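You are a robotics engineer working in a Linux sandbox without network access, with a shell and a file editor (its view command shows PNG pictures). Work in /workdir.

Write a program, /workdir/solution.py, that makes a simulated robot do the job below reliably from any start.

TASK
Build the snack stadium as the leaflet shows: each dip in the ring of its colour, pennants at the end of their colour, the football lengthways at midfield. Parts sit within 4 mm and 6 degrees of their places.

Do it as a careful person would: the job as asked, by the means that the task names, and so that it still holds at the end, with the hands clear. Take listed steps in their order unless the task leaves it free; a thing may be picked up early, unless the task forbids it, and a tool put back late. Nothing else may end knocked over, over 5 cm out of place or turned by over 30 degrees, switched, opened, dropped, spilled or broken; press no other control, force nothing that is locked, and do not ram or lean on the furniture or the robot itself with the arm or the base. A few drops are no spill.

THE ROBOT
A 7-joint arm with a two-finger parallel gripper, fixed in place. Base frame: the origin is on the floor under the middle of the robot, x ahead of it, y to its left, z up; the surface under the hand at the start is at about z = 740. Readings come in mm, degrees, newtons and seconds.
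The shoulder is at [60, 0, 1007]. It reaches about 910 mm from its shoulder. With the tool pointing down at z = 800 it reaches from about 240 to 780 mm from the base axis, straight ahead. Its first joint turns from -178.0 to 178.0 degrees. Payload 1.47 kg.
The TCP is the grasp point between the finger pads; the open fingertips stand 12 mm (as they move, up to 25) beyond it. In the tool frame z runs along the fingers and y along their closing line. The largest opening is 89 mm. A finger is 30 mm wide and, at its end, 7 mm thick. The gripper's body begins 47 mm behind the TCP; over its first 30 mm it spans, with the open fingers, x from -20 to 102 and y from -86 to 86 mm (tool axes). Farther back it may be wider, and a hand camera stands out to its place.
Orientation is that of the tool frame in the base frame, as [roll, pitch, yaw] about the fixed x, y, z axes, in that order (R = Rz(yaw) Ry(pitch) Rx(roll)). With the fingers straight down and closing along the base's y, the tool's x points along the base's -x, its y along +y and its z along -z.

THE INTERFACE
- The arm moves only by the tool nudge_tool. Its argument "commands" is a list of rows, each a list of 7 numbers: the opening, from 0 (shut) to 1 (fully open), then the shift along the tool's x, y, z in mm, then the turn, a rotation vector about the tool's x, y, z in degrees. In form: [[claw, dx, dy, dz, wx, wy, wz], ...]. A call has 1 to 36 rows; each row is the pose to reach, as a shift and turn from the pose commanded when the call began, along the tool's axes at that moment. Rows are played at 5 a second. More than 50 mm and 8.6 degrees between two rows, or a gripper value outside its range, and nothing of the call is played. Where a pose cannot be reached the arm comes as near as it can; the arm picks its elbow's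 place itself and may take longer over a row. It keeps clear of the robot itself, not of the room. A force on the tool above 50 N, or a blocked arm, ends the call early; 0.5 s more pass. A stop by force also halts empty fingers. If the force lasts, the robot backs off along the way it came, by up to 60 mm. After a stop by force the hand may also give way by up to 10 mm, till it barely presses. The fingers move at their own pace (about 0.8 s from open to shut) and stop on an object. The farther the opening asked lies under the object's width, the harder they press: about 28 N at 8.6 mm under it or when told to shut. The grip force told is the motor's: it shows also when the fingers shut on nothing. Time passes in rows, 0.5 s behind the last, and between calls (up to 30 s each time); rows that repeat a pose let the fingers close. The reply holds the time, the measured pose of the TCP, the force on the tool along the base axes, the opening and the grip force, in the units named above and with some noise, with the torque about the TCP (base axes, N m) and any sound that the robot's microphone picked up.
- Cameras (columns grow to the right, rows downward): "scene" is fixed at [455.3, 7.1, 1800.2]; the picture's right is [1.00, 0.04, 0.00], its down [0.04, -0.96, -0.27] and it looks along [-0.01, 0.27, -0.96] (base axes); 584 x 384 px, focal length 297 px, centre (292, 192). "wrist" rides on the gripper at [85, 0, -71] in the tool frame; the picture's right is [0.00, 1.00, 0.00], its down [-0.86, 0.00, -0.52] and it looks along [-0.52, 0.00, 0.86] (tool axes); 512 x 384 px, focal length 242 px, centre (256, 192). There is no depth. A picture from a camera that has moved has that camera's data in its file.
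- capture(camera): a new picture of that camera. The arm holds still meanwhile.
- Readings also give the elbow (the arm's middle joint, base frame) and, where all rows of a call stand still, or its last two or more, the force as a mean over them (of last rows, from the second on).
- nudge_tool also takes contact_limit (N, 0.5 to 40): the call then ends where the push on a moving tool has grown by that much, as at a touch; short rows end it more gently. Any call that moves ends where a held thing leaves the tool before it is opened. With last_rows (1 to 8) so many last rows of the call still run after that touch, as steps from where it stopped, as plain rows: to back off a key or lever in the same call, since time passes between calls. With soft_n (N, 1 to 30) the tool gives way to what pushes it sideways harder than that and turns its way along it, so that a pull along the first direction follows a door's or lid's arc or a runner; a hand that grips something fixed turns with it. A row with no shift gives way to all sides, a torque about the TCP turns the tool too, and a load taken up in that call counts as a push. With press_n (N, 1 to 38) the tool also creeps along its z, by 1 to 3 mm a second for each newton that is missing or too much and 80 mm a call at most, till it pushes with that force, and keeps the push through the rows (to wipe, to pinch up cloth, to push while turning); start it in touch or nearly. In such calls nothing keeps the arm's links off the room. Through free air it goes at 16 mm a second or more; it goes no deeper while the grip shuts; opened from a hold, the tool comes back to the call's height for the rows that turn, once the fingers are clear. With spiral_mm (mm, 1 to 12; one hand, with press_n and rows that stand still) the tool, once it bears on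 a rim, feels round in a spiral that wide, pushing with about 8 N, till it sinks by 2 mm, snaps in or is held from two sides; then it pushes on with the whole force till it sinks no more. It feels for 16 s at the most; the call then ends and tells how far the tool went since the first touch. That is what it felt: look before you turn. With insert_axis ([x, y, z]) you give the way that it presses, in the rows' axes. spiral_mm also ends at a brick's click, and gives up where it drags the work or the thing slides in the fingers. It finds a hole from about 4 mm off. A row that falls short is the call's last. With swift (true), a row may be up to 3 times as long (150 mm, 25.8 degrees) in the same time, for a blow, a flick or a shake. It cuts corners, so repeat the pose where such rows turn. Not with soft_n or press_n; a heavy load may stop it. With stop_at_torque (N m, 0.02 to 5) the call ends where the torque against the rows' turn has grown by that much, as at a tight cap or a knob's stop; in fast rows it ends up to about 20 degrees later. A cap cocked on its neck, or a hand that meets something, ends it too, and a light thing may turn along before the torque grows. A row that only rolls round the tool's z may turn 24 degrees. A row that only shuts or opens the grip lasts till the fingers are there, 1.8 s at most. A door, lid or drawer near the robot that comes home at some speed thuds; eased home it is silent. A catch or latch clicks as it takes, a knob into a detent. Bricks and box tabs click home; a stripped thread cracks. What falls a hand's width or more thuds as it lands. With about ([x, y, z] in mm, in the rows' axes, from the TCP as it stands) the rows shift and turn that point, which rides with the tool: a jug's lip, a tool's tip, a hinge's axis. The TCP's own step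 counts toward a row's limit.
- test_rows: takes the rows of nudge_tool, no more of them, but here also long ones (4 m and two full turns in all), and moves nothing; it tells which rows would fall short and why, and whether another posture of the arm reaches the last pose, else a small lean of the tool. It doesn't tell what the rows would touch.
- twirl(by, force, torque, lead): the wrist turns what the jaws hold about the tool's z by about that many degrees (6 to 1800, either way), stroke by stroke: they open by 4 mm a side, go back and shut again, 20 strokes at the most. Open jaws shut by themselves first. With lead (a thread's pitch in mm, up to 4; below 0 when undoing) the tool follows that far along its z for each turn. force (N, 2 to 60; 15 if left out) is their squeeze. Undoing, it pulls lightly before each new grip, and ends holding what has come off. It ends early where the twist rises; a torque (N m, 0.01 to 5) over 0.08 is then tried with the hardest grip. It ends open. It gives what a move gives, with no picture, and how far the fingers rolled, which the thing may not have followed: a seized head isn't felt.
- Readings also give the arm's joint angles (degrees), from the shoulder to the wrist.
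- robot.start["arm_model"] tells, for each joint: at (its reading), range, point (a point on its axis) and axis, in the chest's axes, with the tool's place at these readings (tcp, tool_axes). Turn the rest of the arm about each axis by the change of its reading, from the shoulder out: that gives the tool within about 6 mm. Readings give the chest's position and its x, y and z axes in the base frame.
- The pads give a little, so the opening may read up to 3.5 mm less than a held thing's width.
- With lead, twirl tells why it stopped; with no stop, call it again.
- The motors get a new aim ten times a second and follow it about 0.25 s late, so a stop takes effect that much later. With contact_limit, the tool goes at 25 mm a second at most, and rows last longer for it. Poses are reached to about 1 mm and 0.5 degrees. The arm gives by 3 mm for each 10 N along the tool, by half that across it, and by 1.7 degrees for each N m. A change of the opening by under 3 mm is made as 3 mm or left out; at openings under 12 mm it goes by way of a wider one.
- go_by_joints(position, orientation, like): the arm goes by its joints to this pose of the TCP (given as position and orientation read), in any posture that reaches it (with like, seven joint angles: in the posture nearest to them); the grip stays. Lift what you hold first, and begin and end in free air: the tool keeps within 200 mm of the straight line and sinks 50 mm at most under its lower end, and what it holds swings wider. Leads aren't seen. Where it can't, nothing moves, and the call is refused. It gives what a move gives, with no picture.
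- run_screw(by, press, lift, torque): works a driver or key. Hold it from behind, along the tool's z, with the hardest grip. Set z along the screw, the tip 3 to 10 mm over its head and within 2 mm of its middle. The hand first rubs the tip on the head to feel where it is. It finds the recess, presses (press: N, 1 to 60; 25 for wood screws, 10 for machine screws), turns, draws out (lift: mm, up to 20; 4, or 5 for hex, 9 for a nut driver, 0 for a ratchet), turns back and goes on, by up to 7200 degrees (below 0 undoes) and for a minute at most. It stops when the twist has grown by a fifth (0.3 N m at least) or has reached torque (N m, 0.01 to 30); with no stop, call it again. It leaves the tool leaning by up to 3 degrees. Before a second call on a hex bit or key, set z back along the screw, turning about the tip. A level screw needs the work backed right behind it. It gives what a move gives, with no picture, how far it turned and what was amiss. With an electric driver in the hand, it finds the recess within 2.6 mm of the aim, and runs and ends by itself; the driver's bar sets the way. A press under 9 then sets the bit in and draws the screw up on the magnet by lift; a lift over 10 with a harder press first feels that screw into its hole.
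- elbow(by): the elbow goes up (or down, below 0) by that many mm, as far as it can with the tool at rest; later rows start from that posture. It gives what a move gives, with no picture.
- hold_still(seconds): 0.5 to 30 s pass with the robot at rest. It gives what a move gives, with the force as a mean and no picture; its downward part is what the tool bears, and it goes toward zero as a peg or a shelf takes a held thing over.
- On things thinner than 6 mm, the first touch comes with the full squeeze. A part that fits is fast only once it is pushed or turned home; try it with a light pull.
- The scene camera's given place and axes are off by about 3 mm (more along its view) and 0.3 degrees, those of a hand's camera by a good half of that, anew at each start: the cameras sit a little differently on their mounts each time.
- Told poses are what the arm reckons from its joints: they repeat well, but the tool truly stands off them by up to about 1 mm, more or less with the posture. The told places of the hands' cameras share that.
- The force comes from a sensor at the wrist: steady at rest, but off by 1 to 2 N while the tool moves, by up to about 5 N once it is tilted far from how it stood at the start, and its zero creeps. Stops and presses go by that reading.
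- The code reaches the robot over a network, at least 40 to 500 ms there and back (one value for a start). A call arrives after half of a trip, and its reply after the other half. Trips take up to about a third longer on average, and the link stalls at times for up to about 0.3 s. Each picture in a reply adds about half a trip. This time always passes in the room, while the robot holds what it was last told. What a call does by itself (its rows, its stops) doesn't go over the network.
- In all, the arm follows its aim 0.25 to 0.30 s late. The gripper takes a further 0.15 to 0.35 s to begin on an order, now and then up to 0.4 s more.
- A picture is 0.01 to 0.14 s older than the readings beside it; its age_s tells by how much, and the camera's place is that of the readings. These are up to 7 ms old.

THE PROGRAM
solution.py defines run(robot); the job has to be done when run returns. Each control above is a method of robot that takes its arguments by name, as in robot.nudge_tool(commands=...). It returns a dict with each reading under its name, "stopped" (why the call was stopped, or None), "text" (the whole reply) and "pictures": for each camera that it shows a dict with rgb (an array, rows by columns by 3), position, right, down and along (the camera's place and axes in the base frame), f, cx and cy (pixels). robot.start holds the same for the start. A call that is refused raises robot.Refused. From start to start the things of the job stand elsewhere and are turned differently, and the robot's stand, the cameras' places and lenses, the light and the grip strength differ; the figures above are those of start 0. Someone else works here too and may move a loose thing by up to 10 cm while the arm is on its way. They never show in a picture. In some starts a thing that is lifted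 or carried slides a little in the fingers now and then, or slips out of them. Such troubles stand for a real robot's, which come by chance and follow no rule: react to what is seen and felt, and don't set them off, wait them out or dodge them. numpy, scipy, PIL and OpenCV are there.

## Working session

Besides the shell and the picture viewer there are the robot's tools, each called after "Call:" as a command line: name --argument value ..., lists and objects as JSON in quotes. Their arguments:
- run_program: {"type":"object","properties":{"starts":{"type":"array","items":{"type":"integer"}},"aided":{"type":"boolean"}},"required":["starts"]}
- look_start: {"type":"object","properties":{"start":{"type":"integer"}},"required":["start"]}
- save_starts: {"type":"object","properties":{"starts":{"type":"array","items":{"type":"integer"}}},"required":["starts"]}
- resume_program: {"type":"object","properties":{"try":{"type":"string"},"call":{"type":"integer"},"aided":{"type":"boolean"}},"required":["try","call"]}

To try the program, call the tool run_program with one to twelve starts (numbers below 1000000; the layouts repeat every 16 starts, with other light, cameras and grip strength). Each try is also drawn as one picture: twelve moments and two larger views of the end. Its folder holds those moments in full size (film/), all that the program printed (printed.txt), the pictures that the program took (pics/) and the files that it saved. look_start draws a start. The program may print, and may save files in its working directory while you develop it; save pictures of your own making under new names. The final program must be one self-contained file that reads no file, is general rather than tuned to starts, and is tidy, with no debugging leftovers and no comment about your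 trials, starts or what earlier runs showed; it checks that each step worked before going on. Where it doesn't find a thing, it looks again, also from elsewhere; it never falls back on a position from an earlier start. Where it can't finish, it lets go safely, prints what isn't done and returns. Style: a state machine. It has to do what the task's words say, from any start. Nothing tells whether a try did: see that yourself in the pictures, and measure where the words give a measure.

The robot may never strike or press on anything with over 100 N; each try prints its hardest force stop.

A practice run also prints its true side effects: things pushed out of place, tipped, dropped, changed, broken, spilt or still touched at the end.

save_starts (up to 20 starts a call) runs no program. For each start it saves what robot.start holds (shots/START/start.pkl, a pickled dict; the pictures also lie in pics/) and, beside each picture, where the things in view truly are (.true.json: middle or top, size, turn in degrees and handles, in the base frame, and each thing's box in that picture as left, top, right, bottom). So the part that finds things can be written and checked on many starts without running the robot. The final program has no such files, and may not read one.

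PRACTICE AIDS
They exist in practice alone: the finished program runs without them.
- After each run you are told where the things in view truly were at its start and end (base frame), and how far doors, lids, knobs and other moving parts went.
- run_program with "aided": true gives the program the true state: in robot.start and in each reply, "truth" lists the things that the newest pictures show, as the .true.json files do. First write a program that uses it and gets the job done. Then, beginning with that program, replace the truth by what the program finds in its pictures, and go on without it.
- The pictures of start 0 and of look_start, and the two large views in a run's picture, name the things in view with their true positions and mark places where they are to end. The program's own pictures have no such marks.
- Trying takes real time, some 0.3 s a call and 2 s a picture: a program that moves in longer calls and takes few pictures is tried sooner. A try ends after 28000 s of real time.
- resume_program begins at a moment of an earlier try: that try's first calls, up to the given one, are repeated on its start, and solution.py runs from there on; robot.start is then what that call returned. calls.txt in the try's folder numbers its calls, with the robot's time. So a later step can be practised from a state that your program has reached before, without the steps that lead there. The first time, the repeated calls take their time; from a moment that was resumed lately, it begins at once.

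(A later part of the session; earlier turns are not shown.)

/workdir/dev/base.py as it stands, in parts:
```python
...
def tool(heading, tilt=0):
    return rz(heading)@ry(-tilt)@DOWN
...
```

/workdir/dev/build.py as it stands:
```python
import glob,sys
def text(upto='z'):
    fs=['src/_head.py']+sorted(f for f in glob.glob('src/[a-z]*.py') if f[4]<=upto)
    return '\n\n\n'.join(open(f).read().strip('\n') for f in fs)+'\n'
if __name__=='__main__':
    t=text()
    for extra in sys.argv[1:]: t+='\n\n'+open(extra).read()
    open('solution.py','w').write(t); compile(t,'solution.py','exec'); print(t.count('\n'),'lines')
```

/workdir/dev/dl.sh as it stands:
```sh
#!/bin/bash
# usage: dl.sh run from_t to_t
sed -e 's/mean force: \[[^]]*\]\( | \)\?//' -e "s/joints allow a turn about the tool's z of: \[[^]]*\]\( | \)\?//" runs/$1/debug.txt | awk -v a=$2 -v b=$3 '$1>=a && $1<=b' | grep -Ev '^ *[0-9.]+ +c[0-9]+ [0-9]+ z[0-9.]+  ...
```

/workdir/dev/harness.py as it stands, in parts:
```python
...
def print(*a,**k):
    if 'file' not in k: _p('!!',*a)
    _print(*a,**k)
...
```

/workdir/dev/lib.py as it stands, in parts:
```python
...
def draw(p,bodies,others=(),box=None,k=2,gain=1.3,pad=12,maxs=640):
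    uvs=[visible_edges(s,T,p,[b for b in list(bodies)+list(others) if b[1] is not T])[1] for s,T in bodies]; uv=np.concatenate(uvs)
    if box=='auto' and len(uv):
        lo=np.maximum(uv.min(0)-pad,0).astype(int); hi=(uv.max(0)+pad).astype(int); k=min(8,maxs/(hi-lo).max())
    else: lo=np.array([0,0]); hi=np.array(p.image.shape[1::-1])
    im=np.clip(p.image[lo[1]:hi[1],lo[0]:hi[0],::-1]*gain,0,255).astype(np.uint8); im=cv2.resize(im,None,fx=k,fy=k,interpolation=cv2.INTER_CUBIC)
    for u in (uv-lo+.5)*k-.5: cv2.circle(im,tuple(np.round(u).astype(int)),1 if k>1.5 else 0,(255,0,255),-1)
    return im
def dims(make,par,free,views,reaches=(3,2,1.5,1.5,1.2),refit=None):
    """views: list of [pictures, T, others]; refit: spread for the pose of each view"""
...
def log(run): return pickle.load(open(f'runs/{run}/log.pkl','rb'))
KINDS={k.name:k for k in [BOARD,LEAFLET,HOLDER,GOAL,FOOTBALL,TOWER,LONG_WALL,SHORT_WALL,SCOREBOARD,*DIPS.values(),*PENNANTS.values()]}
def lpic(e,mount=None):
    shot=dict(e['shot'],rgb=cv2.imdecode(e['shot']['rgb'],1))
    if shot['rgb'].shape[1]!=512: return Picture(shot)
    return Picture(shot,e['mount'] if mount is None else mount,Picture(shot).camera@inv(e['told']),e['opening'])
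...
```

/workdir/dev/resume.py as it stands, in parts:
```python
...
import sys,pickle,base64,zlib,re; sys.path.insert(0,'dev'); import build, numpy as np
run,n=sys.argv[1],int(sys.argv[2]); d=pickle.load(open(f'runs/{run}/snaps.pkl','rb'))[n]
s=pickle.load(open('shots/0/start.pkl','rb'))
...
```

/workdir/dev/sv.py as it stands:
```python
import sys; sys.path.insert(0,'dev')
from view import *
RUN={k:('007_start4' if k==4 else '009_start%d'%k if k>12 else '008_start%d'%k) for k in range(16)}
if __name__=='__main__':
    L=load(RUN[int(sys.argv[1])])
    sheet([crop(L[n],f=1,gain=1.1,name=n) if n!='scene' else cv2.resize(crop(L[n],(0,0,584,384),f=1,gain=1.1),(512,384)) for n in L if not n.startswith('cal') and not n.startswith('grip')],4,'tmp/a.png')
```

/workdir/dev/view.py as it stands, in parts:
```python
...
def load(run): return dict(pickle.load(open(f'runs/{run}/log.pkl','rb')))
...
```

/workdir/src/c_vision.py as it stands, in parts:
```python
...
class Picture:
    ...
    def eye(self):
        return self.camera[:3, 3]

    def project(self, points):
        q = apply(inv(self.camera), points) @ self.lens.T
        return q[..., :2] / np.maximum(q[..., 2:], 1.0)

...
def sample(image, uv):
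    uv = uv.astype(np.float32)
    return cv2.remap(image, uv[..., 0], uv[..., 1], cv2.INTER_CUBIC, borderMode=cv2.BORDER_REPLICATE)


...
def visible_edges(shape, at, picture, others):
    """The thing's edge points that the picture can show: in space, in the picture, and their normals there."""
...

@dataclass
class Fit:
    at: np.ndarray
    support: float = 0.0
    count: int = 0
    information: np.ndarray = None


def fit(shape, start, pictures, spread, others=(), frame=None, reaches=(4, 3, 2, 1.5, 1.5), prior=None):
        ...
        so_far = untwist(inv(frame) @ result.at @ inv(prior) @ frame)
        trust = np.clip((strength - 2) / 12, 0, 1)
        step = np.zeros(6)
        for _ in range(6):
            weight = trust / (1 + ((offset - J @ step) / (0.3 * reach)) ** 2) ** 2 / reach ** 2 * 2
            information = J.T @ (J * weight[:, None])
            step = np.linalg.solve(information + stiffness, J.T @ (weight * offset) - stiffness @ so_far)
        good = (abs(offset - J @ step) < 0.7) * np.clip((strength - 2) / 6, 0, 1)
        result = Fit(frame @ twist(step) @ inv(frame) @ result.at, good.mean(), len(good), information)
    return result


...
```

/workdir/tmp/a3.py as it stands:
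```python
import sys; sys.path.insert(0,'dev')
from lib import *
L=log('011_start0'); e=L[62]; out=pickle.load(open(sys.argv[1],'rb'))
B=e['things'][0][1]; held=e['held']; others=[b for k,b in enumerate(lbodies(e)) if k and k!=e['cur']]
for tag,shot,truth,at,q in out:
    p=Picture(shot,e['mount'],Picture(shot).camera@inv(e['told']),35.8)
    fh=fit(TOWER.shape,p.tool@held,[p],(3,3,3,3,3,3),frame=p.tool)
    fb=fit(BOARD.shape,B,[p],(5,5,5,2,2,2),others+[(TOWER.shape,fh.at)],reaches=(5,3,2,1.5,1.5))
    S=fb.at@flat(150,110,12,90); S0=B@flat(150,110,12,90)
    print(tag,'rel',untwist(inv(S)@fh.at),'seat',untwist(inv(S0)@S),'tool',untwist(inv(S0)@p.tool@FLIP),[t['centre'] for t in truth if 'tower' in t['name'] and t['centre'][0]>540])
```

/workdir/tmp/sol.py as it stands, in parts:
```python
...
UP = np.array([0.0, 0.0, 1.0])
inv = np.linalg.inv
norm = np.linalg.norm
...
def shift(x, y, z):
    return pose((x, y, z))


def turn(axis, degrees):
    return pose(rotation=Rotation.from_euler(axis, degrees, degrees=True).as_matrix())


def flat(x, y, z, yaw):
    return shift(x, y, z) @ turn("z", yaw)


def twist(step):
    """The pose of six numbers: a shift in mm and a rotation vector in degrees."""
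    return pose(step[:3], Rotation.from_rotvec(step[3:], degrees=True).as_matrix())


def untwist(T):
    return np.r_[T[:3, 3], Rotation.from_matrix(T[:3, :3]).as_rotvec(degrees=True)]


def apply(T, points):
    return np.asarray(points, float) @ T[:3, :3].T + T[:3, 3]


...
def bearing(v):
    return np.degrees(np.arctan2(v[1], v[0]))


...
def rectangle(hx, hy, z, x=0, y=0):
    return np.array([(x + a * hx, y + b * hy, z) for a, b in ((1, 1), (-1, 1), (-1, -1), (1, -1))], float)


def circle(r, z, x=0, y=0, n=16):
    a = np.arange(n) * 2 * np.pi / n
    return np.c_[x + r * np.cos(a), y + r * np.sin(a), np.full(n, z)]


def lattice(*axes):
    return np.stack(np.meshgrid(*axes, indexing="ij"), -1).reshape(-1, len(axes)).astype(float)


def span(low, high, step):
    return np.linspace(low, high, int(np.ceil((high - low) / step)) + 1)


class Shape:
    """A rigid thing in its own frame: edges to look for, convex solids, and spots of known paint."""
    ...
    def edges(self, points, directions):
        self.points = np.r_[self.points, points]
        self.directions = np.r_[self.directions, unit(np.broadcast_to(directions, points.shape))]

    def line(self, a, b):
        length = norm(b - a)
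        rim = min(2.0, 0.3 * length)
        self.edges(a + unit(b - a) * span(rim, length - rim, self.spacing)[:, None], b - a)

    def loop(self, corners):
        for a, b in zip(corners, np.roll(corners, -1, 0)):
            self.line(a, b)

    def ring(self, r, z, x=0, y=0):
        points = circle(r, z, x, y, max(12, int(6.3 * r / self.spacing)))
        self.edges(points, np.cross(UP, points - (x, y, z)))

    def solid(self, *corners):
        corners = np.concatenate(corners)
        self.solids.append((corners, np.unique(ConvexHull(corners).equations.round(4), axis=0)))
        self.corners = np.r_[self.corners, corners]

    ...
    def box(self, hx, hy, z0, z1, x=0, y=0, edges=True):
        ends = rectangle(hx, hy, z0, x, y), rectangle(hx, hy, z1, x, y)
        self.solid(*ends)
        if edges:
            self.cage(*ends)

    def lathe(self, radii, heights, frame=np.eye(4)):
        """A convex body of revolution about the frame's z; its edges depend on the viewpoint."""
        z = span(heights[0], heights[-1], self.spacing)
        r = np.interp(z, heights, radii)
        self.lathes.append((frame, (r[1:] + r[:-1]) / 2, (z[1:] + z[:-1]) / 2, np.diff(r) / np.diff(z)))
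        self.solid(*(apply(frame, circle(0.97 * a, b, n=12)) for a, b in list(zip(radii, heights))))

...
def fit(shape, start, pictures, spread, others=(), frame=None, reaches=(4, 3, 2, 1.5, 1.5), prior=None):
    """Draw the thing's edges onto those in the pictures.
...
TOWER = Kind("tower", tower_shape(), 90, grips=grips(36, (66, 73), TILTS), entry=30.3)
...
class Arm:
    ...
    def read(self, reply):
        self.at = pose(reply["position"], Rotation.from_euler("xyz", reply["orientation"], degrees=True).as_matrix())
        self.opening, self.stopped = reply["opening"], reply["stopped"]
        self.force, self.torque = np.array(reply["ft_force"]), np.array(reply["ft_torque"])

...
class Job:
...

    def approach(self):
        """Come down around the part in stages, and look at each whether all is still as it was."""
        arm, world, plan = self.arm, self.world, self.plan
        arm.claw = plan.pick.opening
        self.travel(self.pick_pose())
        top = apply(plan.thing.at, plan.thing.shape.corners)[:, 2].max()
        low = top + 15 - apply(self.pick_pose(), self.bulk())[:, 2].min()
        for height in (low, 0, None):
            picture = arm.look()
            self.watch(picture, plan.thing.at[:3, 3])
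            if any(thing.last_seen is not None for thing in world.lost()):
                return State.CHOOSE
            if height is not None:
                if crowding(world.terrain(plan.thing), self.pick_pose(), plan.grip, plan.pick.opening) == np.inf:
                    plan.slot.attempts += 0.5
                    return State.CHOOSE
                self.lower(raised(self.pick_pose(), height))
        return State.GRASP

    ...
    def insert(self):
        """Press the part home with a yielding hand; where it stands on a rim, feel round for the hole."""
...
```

View /workdir/tmp/o.png

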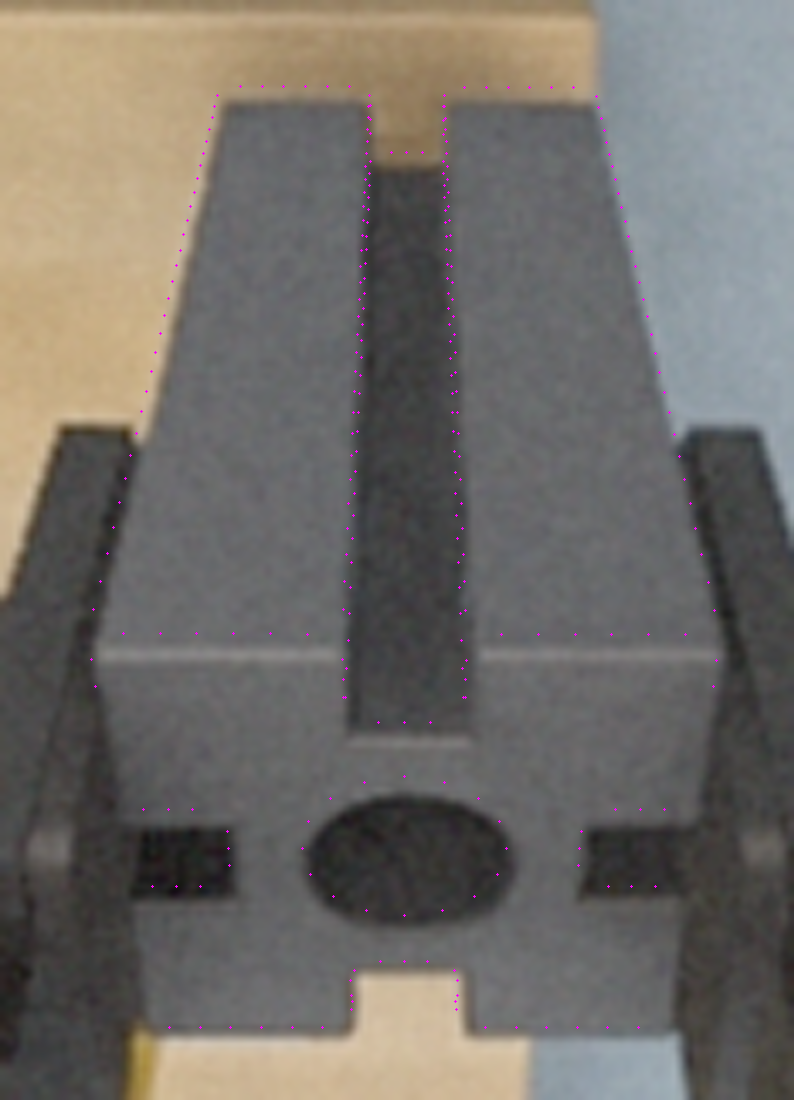

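```bash
cd /workdir && cat > dev/inst.py <<'E'
import sys; sys.path.insert(0,'dev')
from lib import *
import glob,os
def instances(runs,name):
    """approach picture groups: (pictures, pose, others, ground, run)"""
    out=[]
    for run in runs:
        L=log(run); i=0
        sn=pickle.load(open(f'runs/{run}/snaps.pkl','rb')); G=list(sn.values())[-1]['ground']
        while i<len(L):
            if L[i]['state']=='approach':
                j=i
                while j+1<len(L) and L[j+1]['state']=='approach' and L[j+1]['cur']==L[i]['cur']: j+=1
                e=L[j]; n,T,_=e['things'][e['cur']]
                if name in n and j-i>=2 and j+1<len(L) and L[j+1]['state']=='align':
                    Tg=inv(G)@T; T=G@flat(Tg[0,3],Tg[1,3],KINDS[n].stands,bearing(Tg[:3,0]))
                    out.append(([lpic(x) for x in L[j-2:j+1]],T,[(KINDS[m].shape,U) for k,(m,U,_) in enumerate(e['things']) if U is not None and k!=e['cur']],G,run))
                i=j
            i+=1
    return out
def report(shape,I,views):
    for (P,T0,o,G,run),v in zip(I,views):
        T=v[1]; print(run,'z %.2f'%(inv(T0)@T)[2,3],*[untwist(inv(T)@fit(shape,T,[p],(3,3,3,1,1,3),o,reaches=(3,2,1.5,1.5)).at)[[0,1,2,3,4]] for p in P])
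E
cat > tmp/d1.py <<'E'
import sys; sys.path.insert(0,'dev')
from inst import *
def make(wt,wv,wb,st,sb,sbb,r,zb,sv):
    s=Shape()
    def sec(w,sh,sb,z):
        side=np.array([(w,-w,z),(w,-sh,z),(sb,-sh,z),(sb,sh,z),(w,sh,z)])
        return np.concatenate([apply(turn('z',a),side) for a in (0,90,180,270)])
    s.loop(sec(wt,st,sb,75)); s.loop(sec(wb,st,sbb,zb))
    for p,q in zip(sec(wv,sv,sb,0.1),sec(wv,sv,sb,74.9)): s.line(p,q)
    s.ring(r,75)
    w=min(wt,wv,wb)-.05
    s.box(sb-.05,sb-.05,0.3,75,edges=False); h=(w-max(st,sv)-.05)/2
    for x,y in lattice([-(w-h),w-h],[-(w-h),w-h]): s.box(h,h,0.3,75,x,y,edges=False)
    return s
I=instances(['015_start0','015_start1'],'tower'); print(len(I))
par=dict(wt=17.7,wv=17.7,wb=17.7,st=3.55,sb=10.9,sbb=10.9,r=6.4,zb=0,sv=3.55)
V=[[P,T,o] for P,T,o,*_ in I]
par=dims(make,par,['wt','wv','wb','st','sb','sbb','r','sv'],V,reaches=(4,3,2,1.5,1.5,1.2,1.2),refit=(5,5,5,.1,.1,5))
report(make(**par),I,V)
E
time python tmp/d1.py
```

```text
8
med 0.22 n 6649 wt=17.94(0.02) wv=17.68(0.01) wb=17.33(0.05) st=3.48(0.02) sb=10.99(0.02) sbb=9.90(2.24) r=6.31(0.02) sv=3.91(0.01)
015_start0 z -0.11 [0.07 0.06 0.12 0.04 0.02] [-0.33 -0.11 -0.08 -0.02  0.22] [-0.55  0.07 -0.12 -0.04  0.28]
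015_start0 z 0.43 [0.07 0.1  0.05 0.14 0.04] [-0.06  0.08 -0.12  0.05  0.06] [-0.18 -0.25 -0.01 -0.17  0.09]
015_start0 z -0.81 [ 0.37  0.04  0.2  -0.01 -0.08] [ 0.04  0.11  0.16  0.03 -0.09] [-0.15 -0.05 -0.25  0.06 -0.02]
015_start0 z -1.66 [ 0.22  0.01  0.04  0.05 -0.17] [-0.01 -0.05  0.15 -0.01  0.05] [-0.04  0.12 -0.04  0.04  0.01]
015_start1 z -0.20 [-0.01  0.11 -0.01  0.06 -0.06] [0.06 0.03 0.37 0.01 0.2 ] [-0.1  -0.06  0.03  0.02  0.23]
015_start1 z -0.26 [-0.15  0.06 -0.06  0.09  0.11] [-0.11 -0.04 -0.1  -0.05  0.04] [-0.03 -0.2   0.06 -0.15  0.05]
015_start1 z -0.10 [0.11 0.12 0.64 0.05 0.1 ] [-0.1  -0.06  0.28 -0.01  0.09] [-0.03 -0.01  0.08 -0.02  0.14]
015_start1 z -0.96 [-0.    0.03 -0.96  0.18 -0.01] [-0.49  0.36 -0.75  0.36  0.17] [-0.02  0.56  0.01  0.49  0.1 ]
real	0m6.169s
user	0m5.667s
sys	0m0.211s
```

```bash
cd /workdir && cat >> tmp/d1.py <<'E'
TOWER.shape=make(**par); sys.argv=['','runs/017_start0/x.pkl']; exec(open('tmp/a3.py').read())
E
python tmp/d1.py | tail -11 | cut -c1-110
```

```text
start rel [ 3.5  -0.54 43.57  0.26 -0.59 -0.13] seat [-0.58  0.34 -0.67  0.01  0.1   0.02] tool [  2.68  -0.14
pre rel [ 1.2   0.42 33.64  0.26 -0.46 -0.2 ] seat [-0.35 -0.01  0.12  0.01 -0.09 -0.01] tool [  0.44   0.46 1
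home rel [-0.52  0.05 15.03  0.3   0.22 -0.27] seat [ 0.3   0.35  0.67  0.04 -0.2   0.04] tool [ 0.11  0.36 87
up rel [-1.12  0.06 16.38  0.37  0.43 -0.17] seat [ 0.45  0.32  2.06 -0.09 -0.39  0.02] tool [-0.4   0.43 90.6
up rel [-0.42  0.12 28.17  0.24  0.04 -0.11] seat [-0.37  0.1   0.07  0.01 -0.04 -0.01] tool [ -0.51   0.26 10
up rel [-0.75 -0.27 37.75  0.36  0.19 -0.26] seat [ 0.02  0.53  0.63 -0.05 -0.17  0.05] tool [ -0.48   0.3  11
up rel [-0.86  0.25 57.63  0.27  0.31 -0.15] seat [ 0.24  0.46  0.68  0.   -0.28 -0.  ] tool [ -0.52   0.76 13
up rel [-0.11 -0.05 87.98  0.35  0.14 -0.1 ] seat [ 0.05 -0.18  0.51 -0.06 -0.07 -0.01] tool [  0.22  -0.1  16
up rel [  0.25   0.62 118.94   0.2    0.19  -0.02] seat [-0.15 -0.   -0.39  0.08 -0.1  -0.03] tool [  0.31   0
up rel [-0.56 -0.53 87.46  0.43  0.24 -0.08] seat [ 0.41  0.15  1.1  -0.18 -0.15 -0.  ] tool [  0.    -0.02 16
up rel [-0.55 -0.24 56.99  0.31  0.39 -0.14] seat [ 0.27  0.18  1.31 -0.07 -0.34  0.03] tool [ -0.19   0.1  13
```

```bash
cd /workdir && cat > tmp/a5.py <<'E'
import sys; sys.path.insert(0,'dev')
from lib import *
ims=[]
for run,idx in (('015_start2',(24,25,26)),('015_start3',(36,37,38))):
    L=log(run)
    for i in idx:
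        e=L[i]; p=lpic(e); n,T,_=e['things'][e['cur']]
        if e['held'] is not None: T=p.tool@e['held']
        print(run,i,e['state'],n)
        im=draw(p,[(KINDS[n].shape,T)],box='auto',gain=1.2,maxs=520,pad=20); ims.append(cv2.resize(im,(520,int(im.shape[0]*520/im.shape[1])))[:520])
ims=[np.pad(i,((0,520-i.shape[0]),(0,0),(0,0))) for i in ims]
cv2.imwrite('tmp/o.png',np.vstack([np.hstack(ims[:3]),np.hstack(ims[3:])]))
E
python tmp/a5.py; dev/dl.sh 015_start3 225 253 | grep -v ' c[0-9]'
```

```text
015_start2 24 approach white dip
015_start2 25 align white dip
015_start2 26 align white dip
015_start3 36 approach red dip
015_start3 37 align red dip
015_start3 38 align red dip
 227.1    pic 34 call 95
 227.1      fit red dip s0.63 p0.87 n167 [-1.   -0.18 -0.07 -0.01  0.01 -0.  ]
 232.5    pic 35 call 98
 232.5      fit red dip s0.68 p0.91 n169 [ 0.03  0.    0.69 -0.01  0.02 -0.  ]
 236.3    pic 36 call 101
 236.3      fit red dip s0.43 p0.81 n171 [-0.16 -0.14  0.13  0.01 -0.    0.  ]
 236.3 GRASP call 101
 240.9 CARRY call 103
 245.8 ALIGN call 104
 245.8    pic 37 call 105
 245.8      held s0.43 n162 [ 3.26  0.01 -1.88  0.28  0.47  0.  ] SLID
 245.8      fit board s0.92 p0.81 n471 [-0.47 -0.78 -0.21 -0.03  0.12  0.09]
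 252.2    pic 38 call 108
 252.2      held s0.52 n162 [ 1.46 -0.1  -1.41  0.22  1.07 -0.  ] SLID
 252.2      fit board s0.94 p0.77 n278 [ 0.24  0.04  0.19  0.07 -0.04 -0.03]
 252.2 INSERT call 108
```

View /workdir/tmp/o.png

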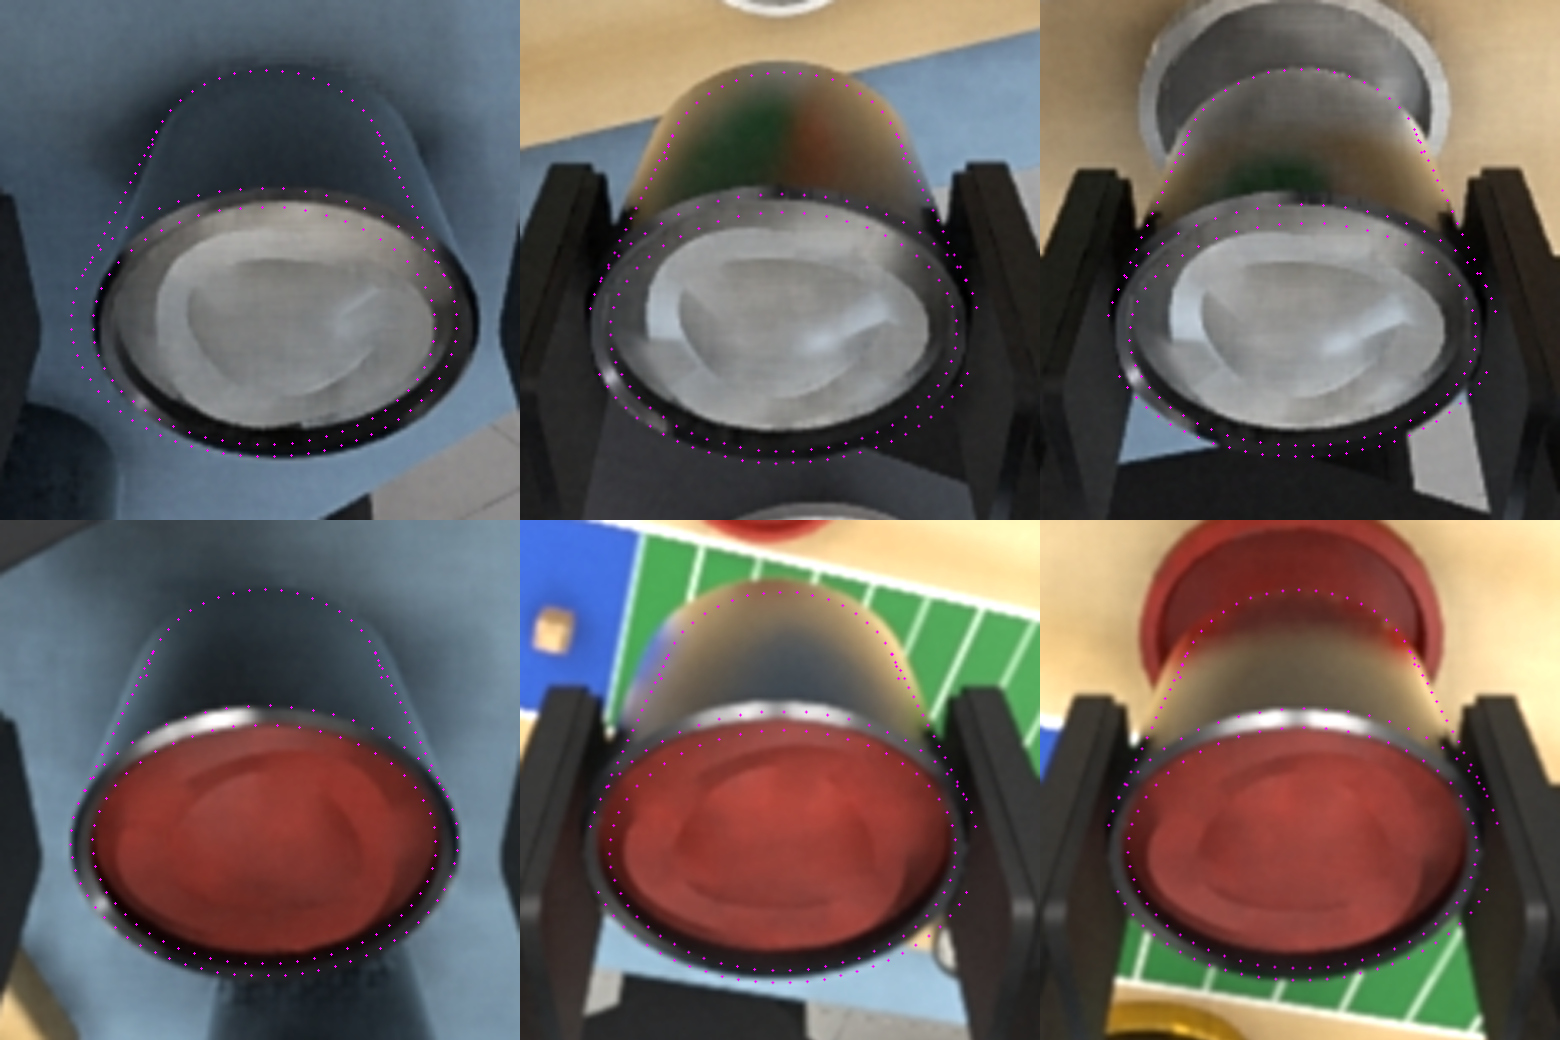

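```bash
cd /workdir && python - <<'E'
def sub(f,a,b):
    t=open(f).read(); assert t.count(a)==1,(f,a,t.count(a)); open(f,'w').write(t.replace(a,b))
sub('src/c_vision.py','''@dataclass
class Fit:''','''def seek(shape, start, picture, moves, others=()):
    """Of the start moved by each of the moves (base frame), the pose whose edges lie best on the picture's."""
    points, _, normals = visible_edges(shape, start, picture, list(others))
    if len(points) < 25:
        return start
    chosen = slice(None, None, len(points) // 150 + 1)
    points, normals = points[chosen], normals[chosen]
    uv = picture.project(points @ moves[:, :3, :3].transpose(0, 2, 1) + moves[:, None, :3, 3])
    along = normals @ np.array([[0, 1], [-1, 0]])
    across, aslant = (norm(sample(picture.image, uv + d) - sample(picture.image, uv - d), axis=2) for d in (normals, along))
    score = ((across - aslant).clip(0) / (across + 15)).mean(1)
    return moves[np.argmax(score - 0.001 * norm(apply(start, (0, 0, 0)) @ (moves[:, :3, :3] - np.eye(3)).transpose(0, 2, 1) + moves[:, :3, 3], axis=1))] @ start


@lru_cache(None)
def scatter(x, y, z, pitch, yaw):
    """A grid of small moves that reaches this far (mm, degrees) each way."""
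    steps = [span(-far, far, step) if far else [0] for far, step in ((x, 1), (y, 1), (z, 1), (0, 1), (pitch, 2), (yaw, 2))]
    return np.array([twist(step) for step in lattice(*steps)])


@dataclass
class Fit:''')
sub('src/c_vision.py','''    count: int = 0
    information: np.ndarray = None
''','''    count: int = 0
''')
sub('src/c_vision.py','good.mean(), len(good), information)','good.mean(), len(good))')
E
cat > tmp/d2.py <<'E'
import sys; sys.path.insert(0,'dev')
from inst import *
R=['015_start%d'%k for k in range(4)]
def make(r0,z0,ra,rb,rc,r1,z1,r2,z2):
    s=Shape()
    s.lathe([ra,rb,rc],[2,17,32]); s.ring(19,0); s.points=s.points[:0]; s.directions=s.directions[:0]
    for r,z,n in ((r0,z0,50),(r1,z1,62),(r2,z2,56))[:NR]:
        p=circle(r,z,n=n); s.edges(p,np.cross(UP,p-(0,0,z)))
    s.solid(circle(r1-.6,z1-.3,n=24),circle(r1-1.5,z1-3,n=24))
    return s
I=instances(R,'dip'); print(len(I))
for NR in (2,3):
    par=dict(r0=20.6,z0=1,ra=21,rb=23,rc=24.3,r1=25,z1=35,r2=22.6,z2=35.3)
    s=make(**par); V=[]
    for P,T,o,*_ in I:
        T=seek(s,T,P[1],T@scatter(5,5,0,0,0)@inv(T),o); V.append([P,T,o])
    par=dims(make,par,['r0','ra','rb','rc','r1','z1','r2','z2'][:2+2*NR],V,reaches=(3,3,2,2,1.5,1.5,1.2,1.2),refit=(5,5,.7,.1,.1,.01))
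    report(make(**par),I,V)
    s=make(**par); ims=[cv2.resize(draw(V[k][0][j],[(s,V[k][1])],V[k][2],box='auto',gain=1.3,maxs=400,pad=12),(400,400)) for k in (0,5,8,9) for j in (0,2)]
    cv2.imwrite(f'tmp/o{NR}.png',np.vstack([np.hstack(ims[::2]),np.hstack(ims[1::2])]))
E
time python tmp/d2.py
```

```text
12
med 0.33 n 2936 r0=22.45(0.05) ra=22.43(0.06) rb=22.52(0.05) rc=24.54(0.05) r1=25.00(0.02) z1=33.00(0.10)
015_start0 z 0.34 [-0.96 -0.01  1.21 -0.15  0.21] [ 0.1  -0.42  0.14  0.32  0.02] [-0.04  0.04 -0.19 -0.08 -0.12]
015_start0 z -0.18 [-0.63 -0.84  0.87 -0.05 -0.05] [-0.45 -0.63  1.92 -0.15  0.  ] [-1.25 -1.03 -0.32 -0.11 -0.06]
015_start0 z 0.36 [-0.88 -0.34  0.63 -0.12  0.11] [ 0.01 -0.71  0.59 -0.02 -0.04] [-0.49  0.13 -1.35  0.03  0.09]
015_start0 z 0.11 [-0.62  0.77  1.14  0.05 -0.01] [-1.29  0.71 -1.11 -0.06 -0.36] [-1.31  0.52  0.04 -0.18 -0.07]
015_start1 z -0.13 [-0.94 -0.57  1.09 -0.12  0.09] [-1.92 -0.39 -1.17  0.09 -0.4 ] [-0.34 -0.27 -0.24  0.3   0.1 ]
015_start1 z -0.19 [-0.92 -0.43  1.6  -0.27  0.27] [ 0.18  0.36 -1.49 -0.04 -0.05] [-1.44 -0.29 -0.11  0.2  -0.02]
015_start1 z -0.07 [-0.81 -0.67  0.81 -0.09 -0.06] [-0.74 -0.51  1.97 -0.18  0.15] [-0.99 -0.53 -0.52 -0.16 -0.08]
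015_start1 z -0.28 [-0.82  0.31  0.62 -0.02 -0.13] [-1.3  -0.11 -0.36 -0.08 -0.3 ] [-0.7   0.52  0.17  0.07  0.17]
015_start2 z 0.00 [-0.86 -0.02  1.68 -0.08  0.37] [-0.14  0.29  0.44  0.04 -0.17] [ 0.37 -0.32  0.51  0.02  0.04]
015_start3 z -0.11 [-0.53 -0.44 -0.79 -0.   -0.3 ] [ 1.96 -0.74  3.38 -0.2   0.21] [ 0.84 -0.09  0.92 -0.01 -0.2 ]
015_start3 z -0.24 [-0.74 -0.73 -1.32 -0.18 -0.28] [ 0.71  0.04 -0.26  0.04  0.05] [ 1.56 -0.3   1.87 -0.22 -0.41]
015_start3 z 0.59 [-0.8  -0.4   1.35 -0.04  0.06] [-1.71 -0.82 -1.12  0.24 -0.38] [ 0.89  0.44 -0.25 -0.21 -0.01]
med 0.46 n 2561 r0=22.13(0.04) ra=22.45(0.06) rb=22.88(0.05) rc=24.47(0.05) r1=24.41(0.03) z1=30.90(0.10) r2=22.75(0.34) z2=28.77(0.78)
015_start0 z 0.04 [-0.08 -0.13 -0.87 -0.1  -0.26] [-0.34  0.02 -0.27 -0.19 -0.09] [-0.5  -0.38  0.49 -0.15 -0.2 ]
015_start0 z 0.10 [ 0.23  0.09  0.18  0.13 -0.23] [-0.35 -0.47 -1.45  0.12 -0.1 ] [-0.36 -0.2  -0.19 -0.15 -0.14]
015_start0 z -0.06 [ 0.16 -0.06  0.04  0.09 -0.27] [-0.94 -0.1  -0.95  0.08 -0.08] [-0.45 -0.38  0.83  0.09 -0.1 ]
015_start0 z 0.13 [ 0.13  0.15 -0.05 -0.17 -0.32] [-0.18 -0.28 -0.78 -0.06 -0.12] [-0.33 -0.11 -0.07 -0.14 -0.15]
015_start1 z -0.04 [ 0.14 -0.09  0.12 -0.09 -0.13] [-0.37  0.01 -0.89  0.05 -0.27] [ 0.63 -0.06  0.66  0.34  0.17]
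015_start1 z -0.30 [-0.23 -0.2  -2.08 -0.08 -0.22] [-0.74  0.48 -0.78  0.18 -0.05] [-0.01 -0.07  0.47 -0.06  0.05]
015_start1 z -0.09 [ 0.24  0.08  0.55 -0.04 -0.07] [-0.21 -0.29 -0.43 -0.01 -0.22] [-0.34 -0.06  0.14 -0.06 -0.14]
015_start1 z -0.43 [ 0.02 -0.02  0.7   0.05 -0.25] [-0.35 -0.44 -0.39  0.24 -0.07] [-0.69 -0.12  0.36 -0.13 -0.03]
015_start2 z -0.14 [ 0.3   0.04  0.38  0.04 -0.13] [ 0.03  0.07 -0.72 -0.09 -0.03] [-0.26  0.06  0.08 -0.07 -0.13]
015_start3 z 0.03 [-1.75  0.59 -2.13 -0.03 -0.39] [-0.44  0.26 -0.38 -0.32  0.13] [ 0.45 -0.19  0.25  0.18  0.16]
015_start3 z 0.07 [ 0.06 -0.05 -0.26 -0.06 -0.27] [-0.21 -0.15  0.19  0.   -0.11] [ 0.   -0.32  1.29 -0.12  0.01]
015_start3 z 0.11 [ 0.4   0.18  0.93  0.16 -0.12] [-0.67 -0.28 -0.79  0.08  0.09] [-0.18 -0.3   0.95  0.15 -0.12]
real	0m9.637s
user	0m9.257s
sys	0m0.245s
```

View /workdir/tmp/o3.png

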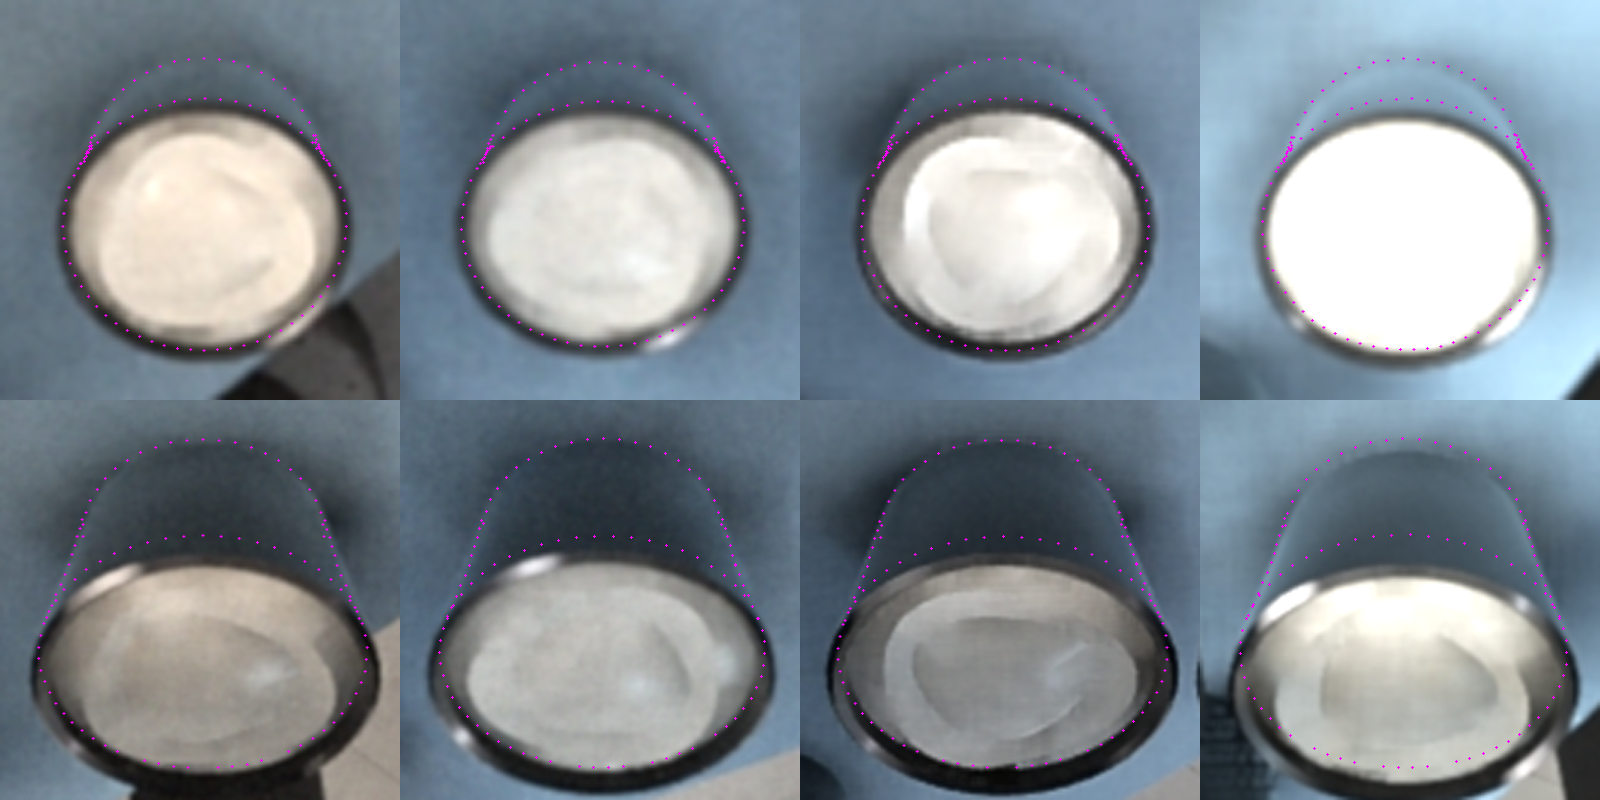

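```bash
cd /workdir && cat > tmp/d2.py <<'E'
import sys; sys.path.insert(0,'dev')
from inst import *
R=['015_start%d'%k for k in range(4)]
def make(r0,z0,ra,rc,r1,z1,r2,z2,r3,z3):
    s=Shape()
    s.lathe([ra,rc],[2,30]); s.solids=[]; s.solid(circle(min(ra,r0)-.4,z0+.2,n=24),circle(rc-.5,29,n=24))
    for r,z,n in ((r0,z0,50),(r1,z1,62),(r2,z2,56),(r3,z3,56)):
        p=circle(r,z,n=n); s.edges(p,np.cross(UP,p-(0,0,z)))
    for a in range(0,360,15): s.solid(apply(turn('z',a),rectangle(.6,3.1,31,23.8)),apply(turn('z',a),rectangle(.6,3.1,35,23.8)))
    return s
I=instances(R,'dip'); print(len(I))
par=dict(r0=21,z0=0.8,ra=21.4,rc=24.2,r1=25,z1=35,r2=22.7,z2=35.5,r3=22,z3=31)
s=make(**par); V=[]
for P,T,o,*_ in I:
    T=seek(s,T,P[2],T@scatter(5,5,0,0,0)@inv(T),o); T=fit(s,T,P,(3,3,.3,.1,.1,.01),o,reaches=(2,1.5,1.5)).at; V.append([P,T,o])
H=[]
for run,idx in (('015_start2',(25,)),('015_start3',(37,)),('015_start0',(19,31))):
    L=log(run)
    for i in idx:
        e=L[i]; p=lpic(e); T=p.tool@e['held']; T=seek(s,T,p,T@scatter(4,0,0,0,0)@inv(T)); T=fit(s,T,[p],(3,1,.5,.3,.3,.01),reaches=(2,1.5,1.5)).at; H.append([[p],T,[]])
ims=[cv2.resize(draw(v[0][-1],[(s,v[1])],v[2],box='auto',gain=1.3,maxs=500,pad=8),(400,400)) for v in [V[k] for k in (1,6,8,11)]+H]
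cv2.imwrite('tmp/o.png',np.vstack([np.hstack(ims[:4]),np.hstack(ims[4:])]))
E
time python tmp/d2.py
```

```text
12
real	0m2.487s
user	0m2.358s
sys	0m0.252s
```

View /workdir/tmp/o.png

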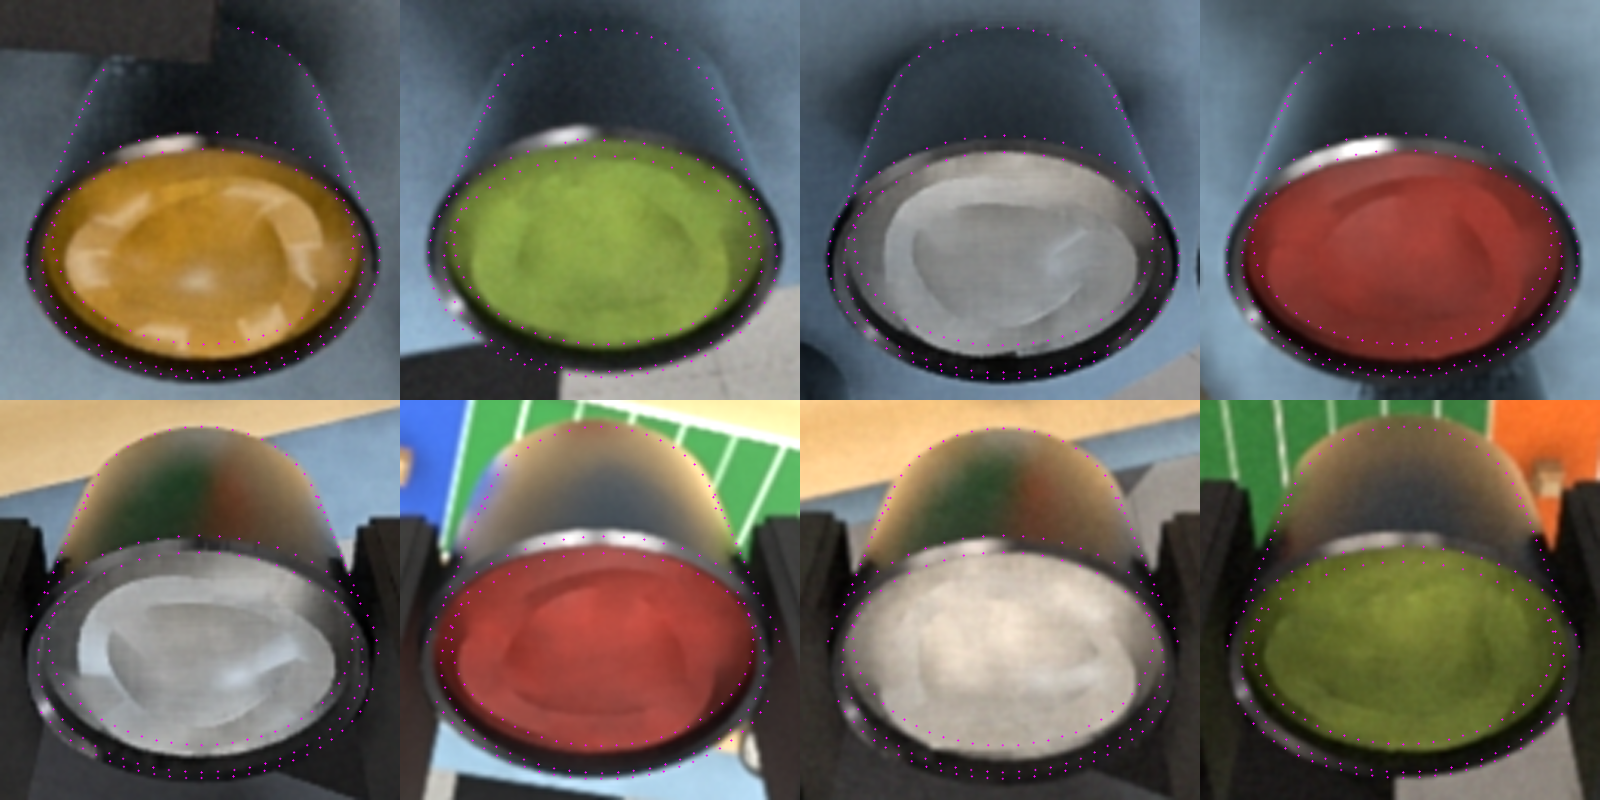

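```bash
cd /workdir && cat >> tmp/d2.py <<'E'
par['z3']=32; par['r3']=22.3
par=dims(make,par,['r0','ra','rc','z1','r2','r3','z3'],V+H,reaches=(1.5,1.5,1.2,1.2,1.2),refit=(5,5,.2,.1,.1,.01))
report(make(**par),I,V)
E
python tmp/d2.py
cat > tmp/d3.py <<'E'
import sys; sys.path.insert(0,'dev')
from inst import *
R=['015_start%d'%k for k in range(2)]
def make(b,bh,p,cx,cy,c0,c1,uy,ur,top):
    s=Shape()
    s.box(b,b,0,bh); s.box(p,p,bh,c0); s.box(cx,cy,c0,c1)
    for y in (-uy,uy):
        s.lathe([ur,ur],[c1,top],shift(0,y,0)); s.ring(ur,top,0,y)
    return s
I=instances(R,'goal'); print(len(I))
par=dict(b=13.8,bh=17.5,p=4.4,cx=5.9,cy=31,c0=60.1,c1=71.6,uy=29,ur=3,top=104.9)
V=[[P,T,o] for P,T,o,*_ in I]
par=dims(make,par,list(par),V,reaches=(3,2,1.5,1.5,1.2,1.2),refit=(5,5,.4,.1,.1,5)); s=make(**par)
report(s,I,V)
ims=[cv2.resize(draw(v[0][j],[(s,v[1])],v[2],box='auto',gain=1.3,maxs=500,pad=8),(400,400)) for v in V[:2] for j in (1,2)]
def make(a,b,zc,e1,e2):
    s=Shape(); t=np.sin(np.linspace(-1.4,1.4,15))
    s.lathe(b*(1-abs(t)**e1)**e2,a*t,shift(0,0,zc)@turn('y',90)); return s
I=instances(R,'foot'); print(len(I))
par=dict(a=35.7,b=21.7,zc=17.4,e1=2.23,e2=.73)
V=[[P,T,o] for P,T,o,*_ in I]
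par=dims(make,par,['a','b','zc'],V,reaches=(3,2,1.5,1.5,1.2,1.2),refit=(5,5,.2,.1,.1,5)); s=make(**par)
report(s,I,V)
ims+=[cv2.resize(draw(v[0][j],[(s,v[1])],v[2],box='auto',gain=1.3,maxs=500,pad=20),(400,400)) for v in V[:2] for j in (0,2)]
cv2.imwrite('tmp/o.png',np.vstack([np.hstack(ims[:4]),np.hstack(ims[4:])]))
E
python tmp/d3.py
```

```text
12
med 0.37 n 6007 r0=21.26(0.03) ra=22.20(0.04) rc=23.58(0.06) z1=35.53(0.02) r2=22.67(0.01) r3=22.36(0.02) z3=32.87(0.03)
015_start0 z 0.27 [ 0.44  0.07 -0.26 -0.01 -0.22] [ 0.13 -0.12  0.4  -0.14  0.03] [-0.36 -0.52  0.14 -0.2   0.33]
015_start0 z 0.09 [ 0.06  0.05 -0.68  0.33 -0.2 ] [ 0.03 -0.12 -0.4   0.1  -0.1 ] [-0.46 -0.48 -0.08 -0.55  0.17]
015_start0 z 0.32 [ 0.45  0.22 -0.8   0.27 -0.26] [ 0.   -0.02 -0.1  -0.06 -0.11] [-0.44 -0.28  0.29 -0.19  0.36]
015_start0 z 0.09 [ 0.02  0.23 -1.15 -0.24 -0.26] [-0.1   0.07 -0.34 -0.08 -0.37] [-0.25 -0.1  -0.07  0.08  0.24]
015_start1 z 0.08 [ 0.31 -0.3  -0.48 -0.01 -0.37] [ 0.21 -0.09  0.12 -0.15 -0.28] [-0.07 -0.01  0.04 -0.22  0.18]
015_start1 z 0.19 [-0.28  0.09 -0.76  0.04  0.  ] [ 0.15 -0.09  0.12 -0.27 -0.05] [ 0.23  0.06  0.36 -0.01  0.3 ]
015_start1 z 0.05 [-0.03  0.12 -0.65 -0.13 -0.06] [ 0.33  0.28  0.8  -0.38  0.05] [-0.59 -0.49 -1.69  0.26 -0.55]
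015_start1 z 0.06 [ 0.14  0.3  -1.2   0.13 -0.52] [-0.05 -0.25 -0.47  0.01 -0.2 ] [-0.4   0.19 -0.07  0.1   0.4 ]
015_start2 z 0.33 [ 0.18  0.1  -0.26 -0.02 -0.26] [ 0.01 -0.2  -0.24  0.05 -0.27] [-0.44  0.09 -0.19 -0.07  0.16]
015_start3 z -0.11 [ 0.31 -0.02  0.13  0.14  0.33] [ 0.18 -0.3   0.78 -0.04  0.29] [ 0.84 -0.4   0.47 -0.02 -0.97]
015_start3 z 0.60 [ 0.64 -0.05  0.65  0.03 -0.14] [ 0.45 -0.13  0.58 -0.08 -0.1 ] [ 0.22 -0.28  0.81 -0.03  0.23]
015_start3 z 0.42 [ 0.43  0.47 -0.24  0.52 -0.38] [ 0.33  0.06  0.41 -0.23 -0.09] [-0.   -0.29  0.64 -0.41  0.26]
4Traceback (most recent call last):
  File "/workdir/tmp/d3.py", line 13, in <module>
    par=dims(make,par,list(par),V,reaches=(3,2,1.5,1.5,1.2,1.2),refit=(5,5,.4,.1,.1,5)); s=make(**par)
  File "/workdir/dev/lib.py", line 33, in dims
    if j is None: raise Exception('count')
                  ^^^^^^^^^^^^^^^^^^^^^^^^
Exception: count
```

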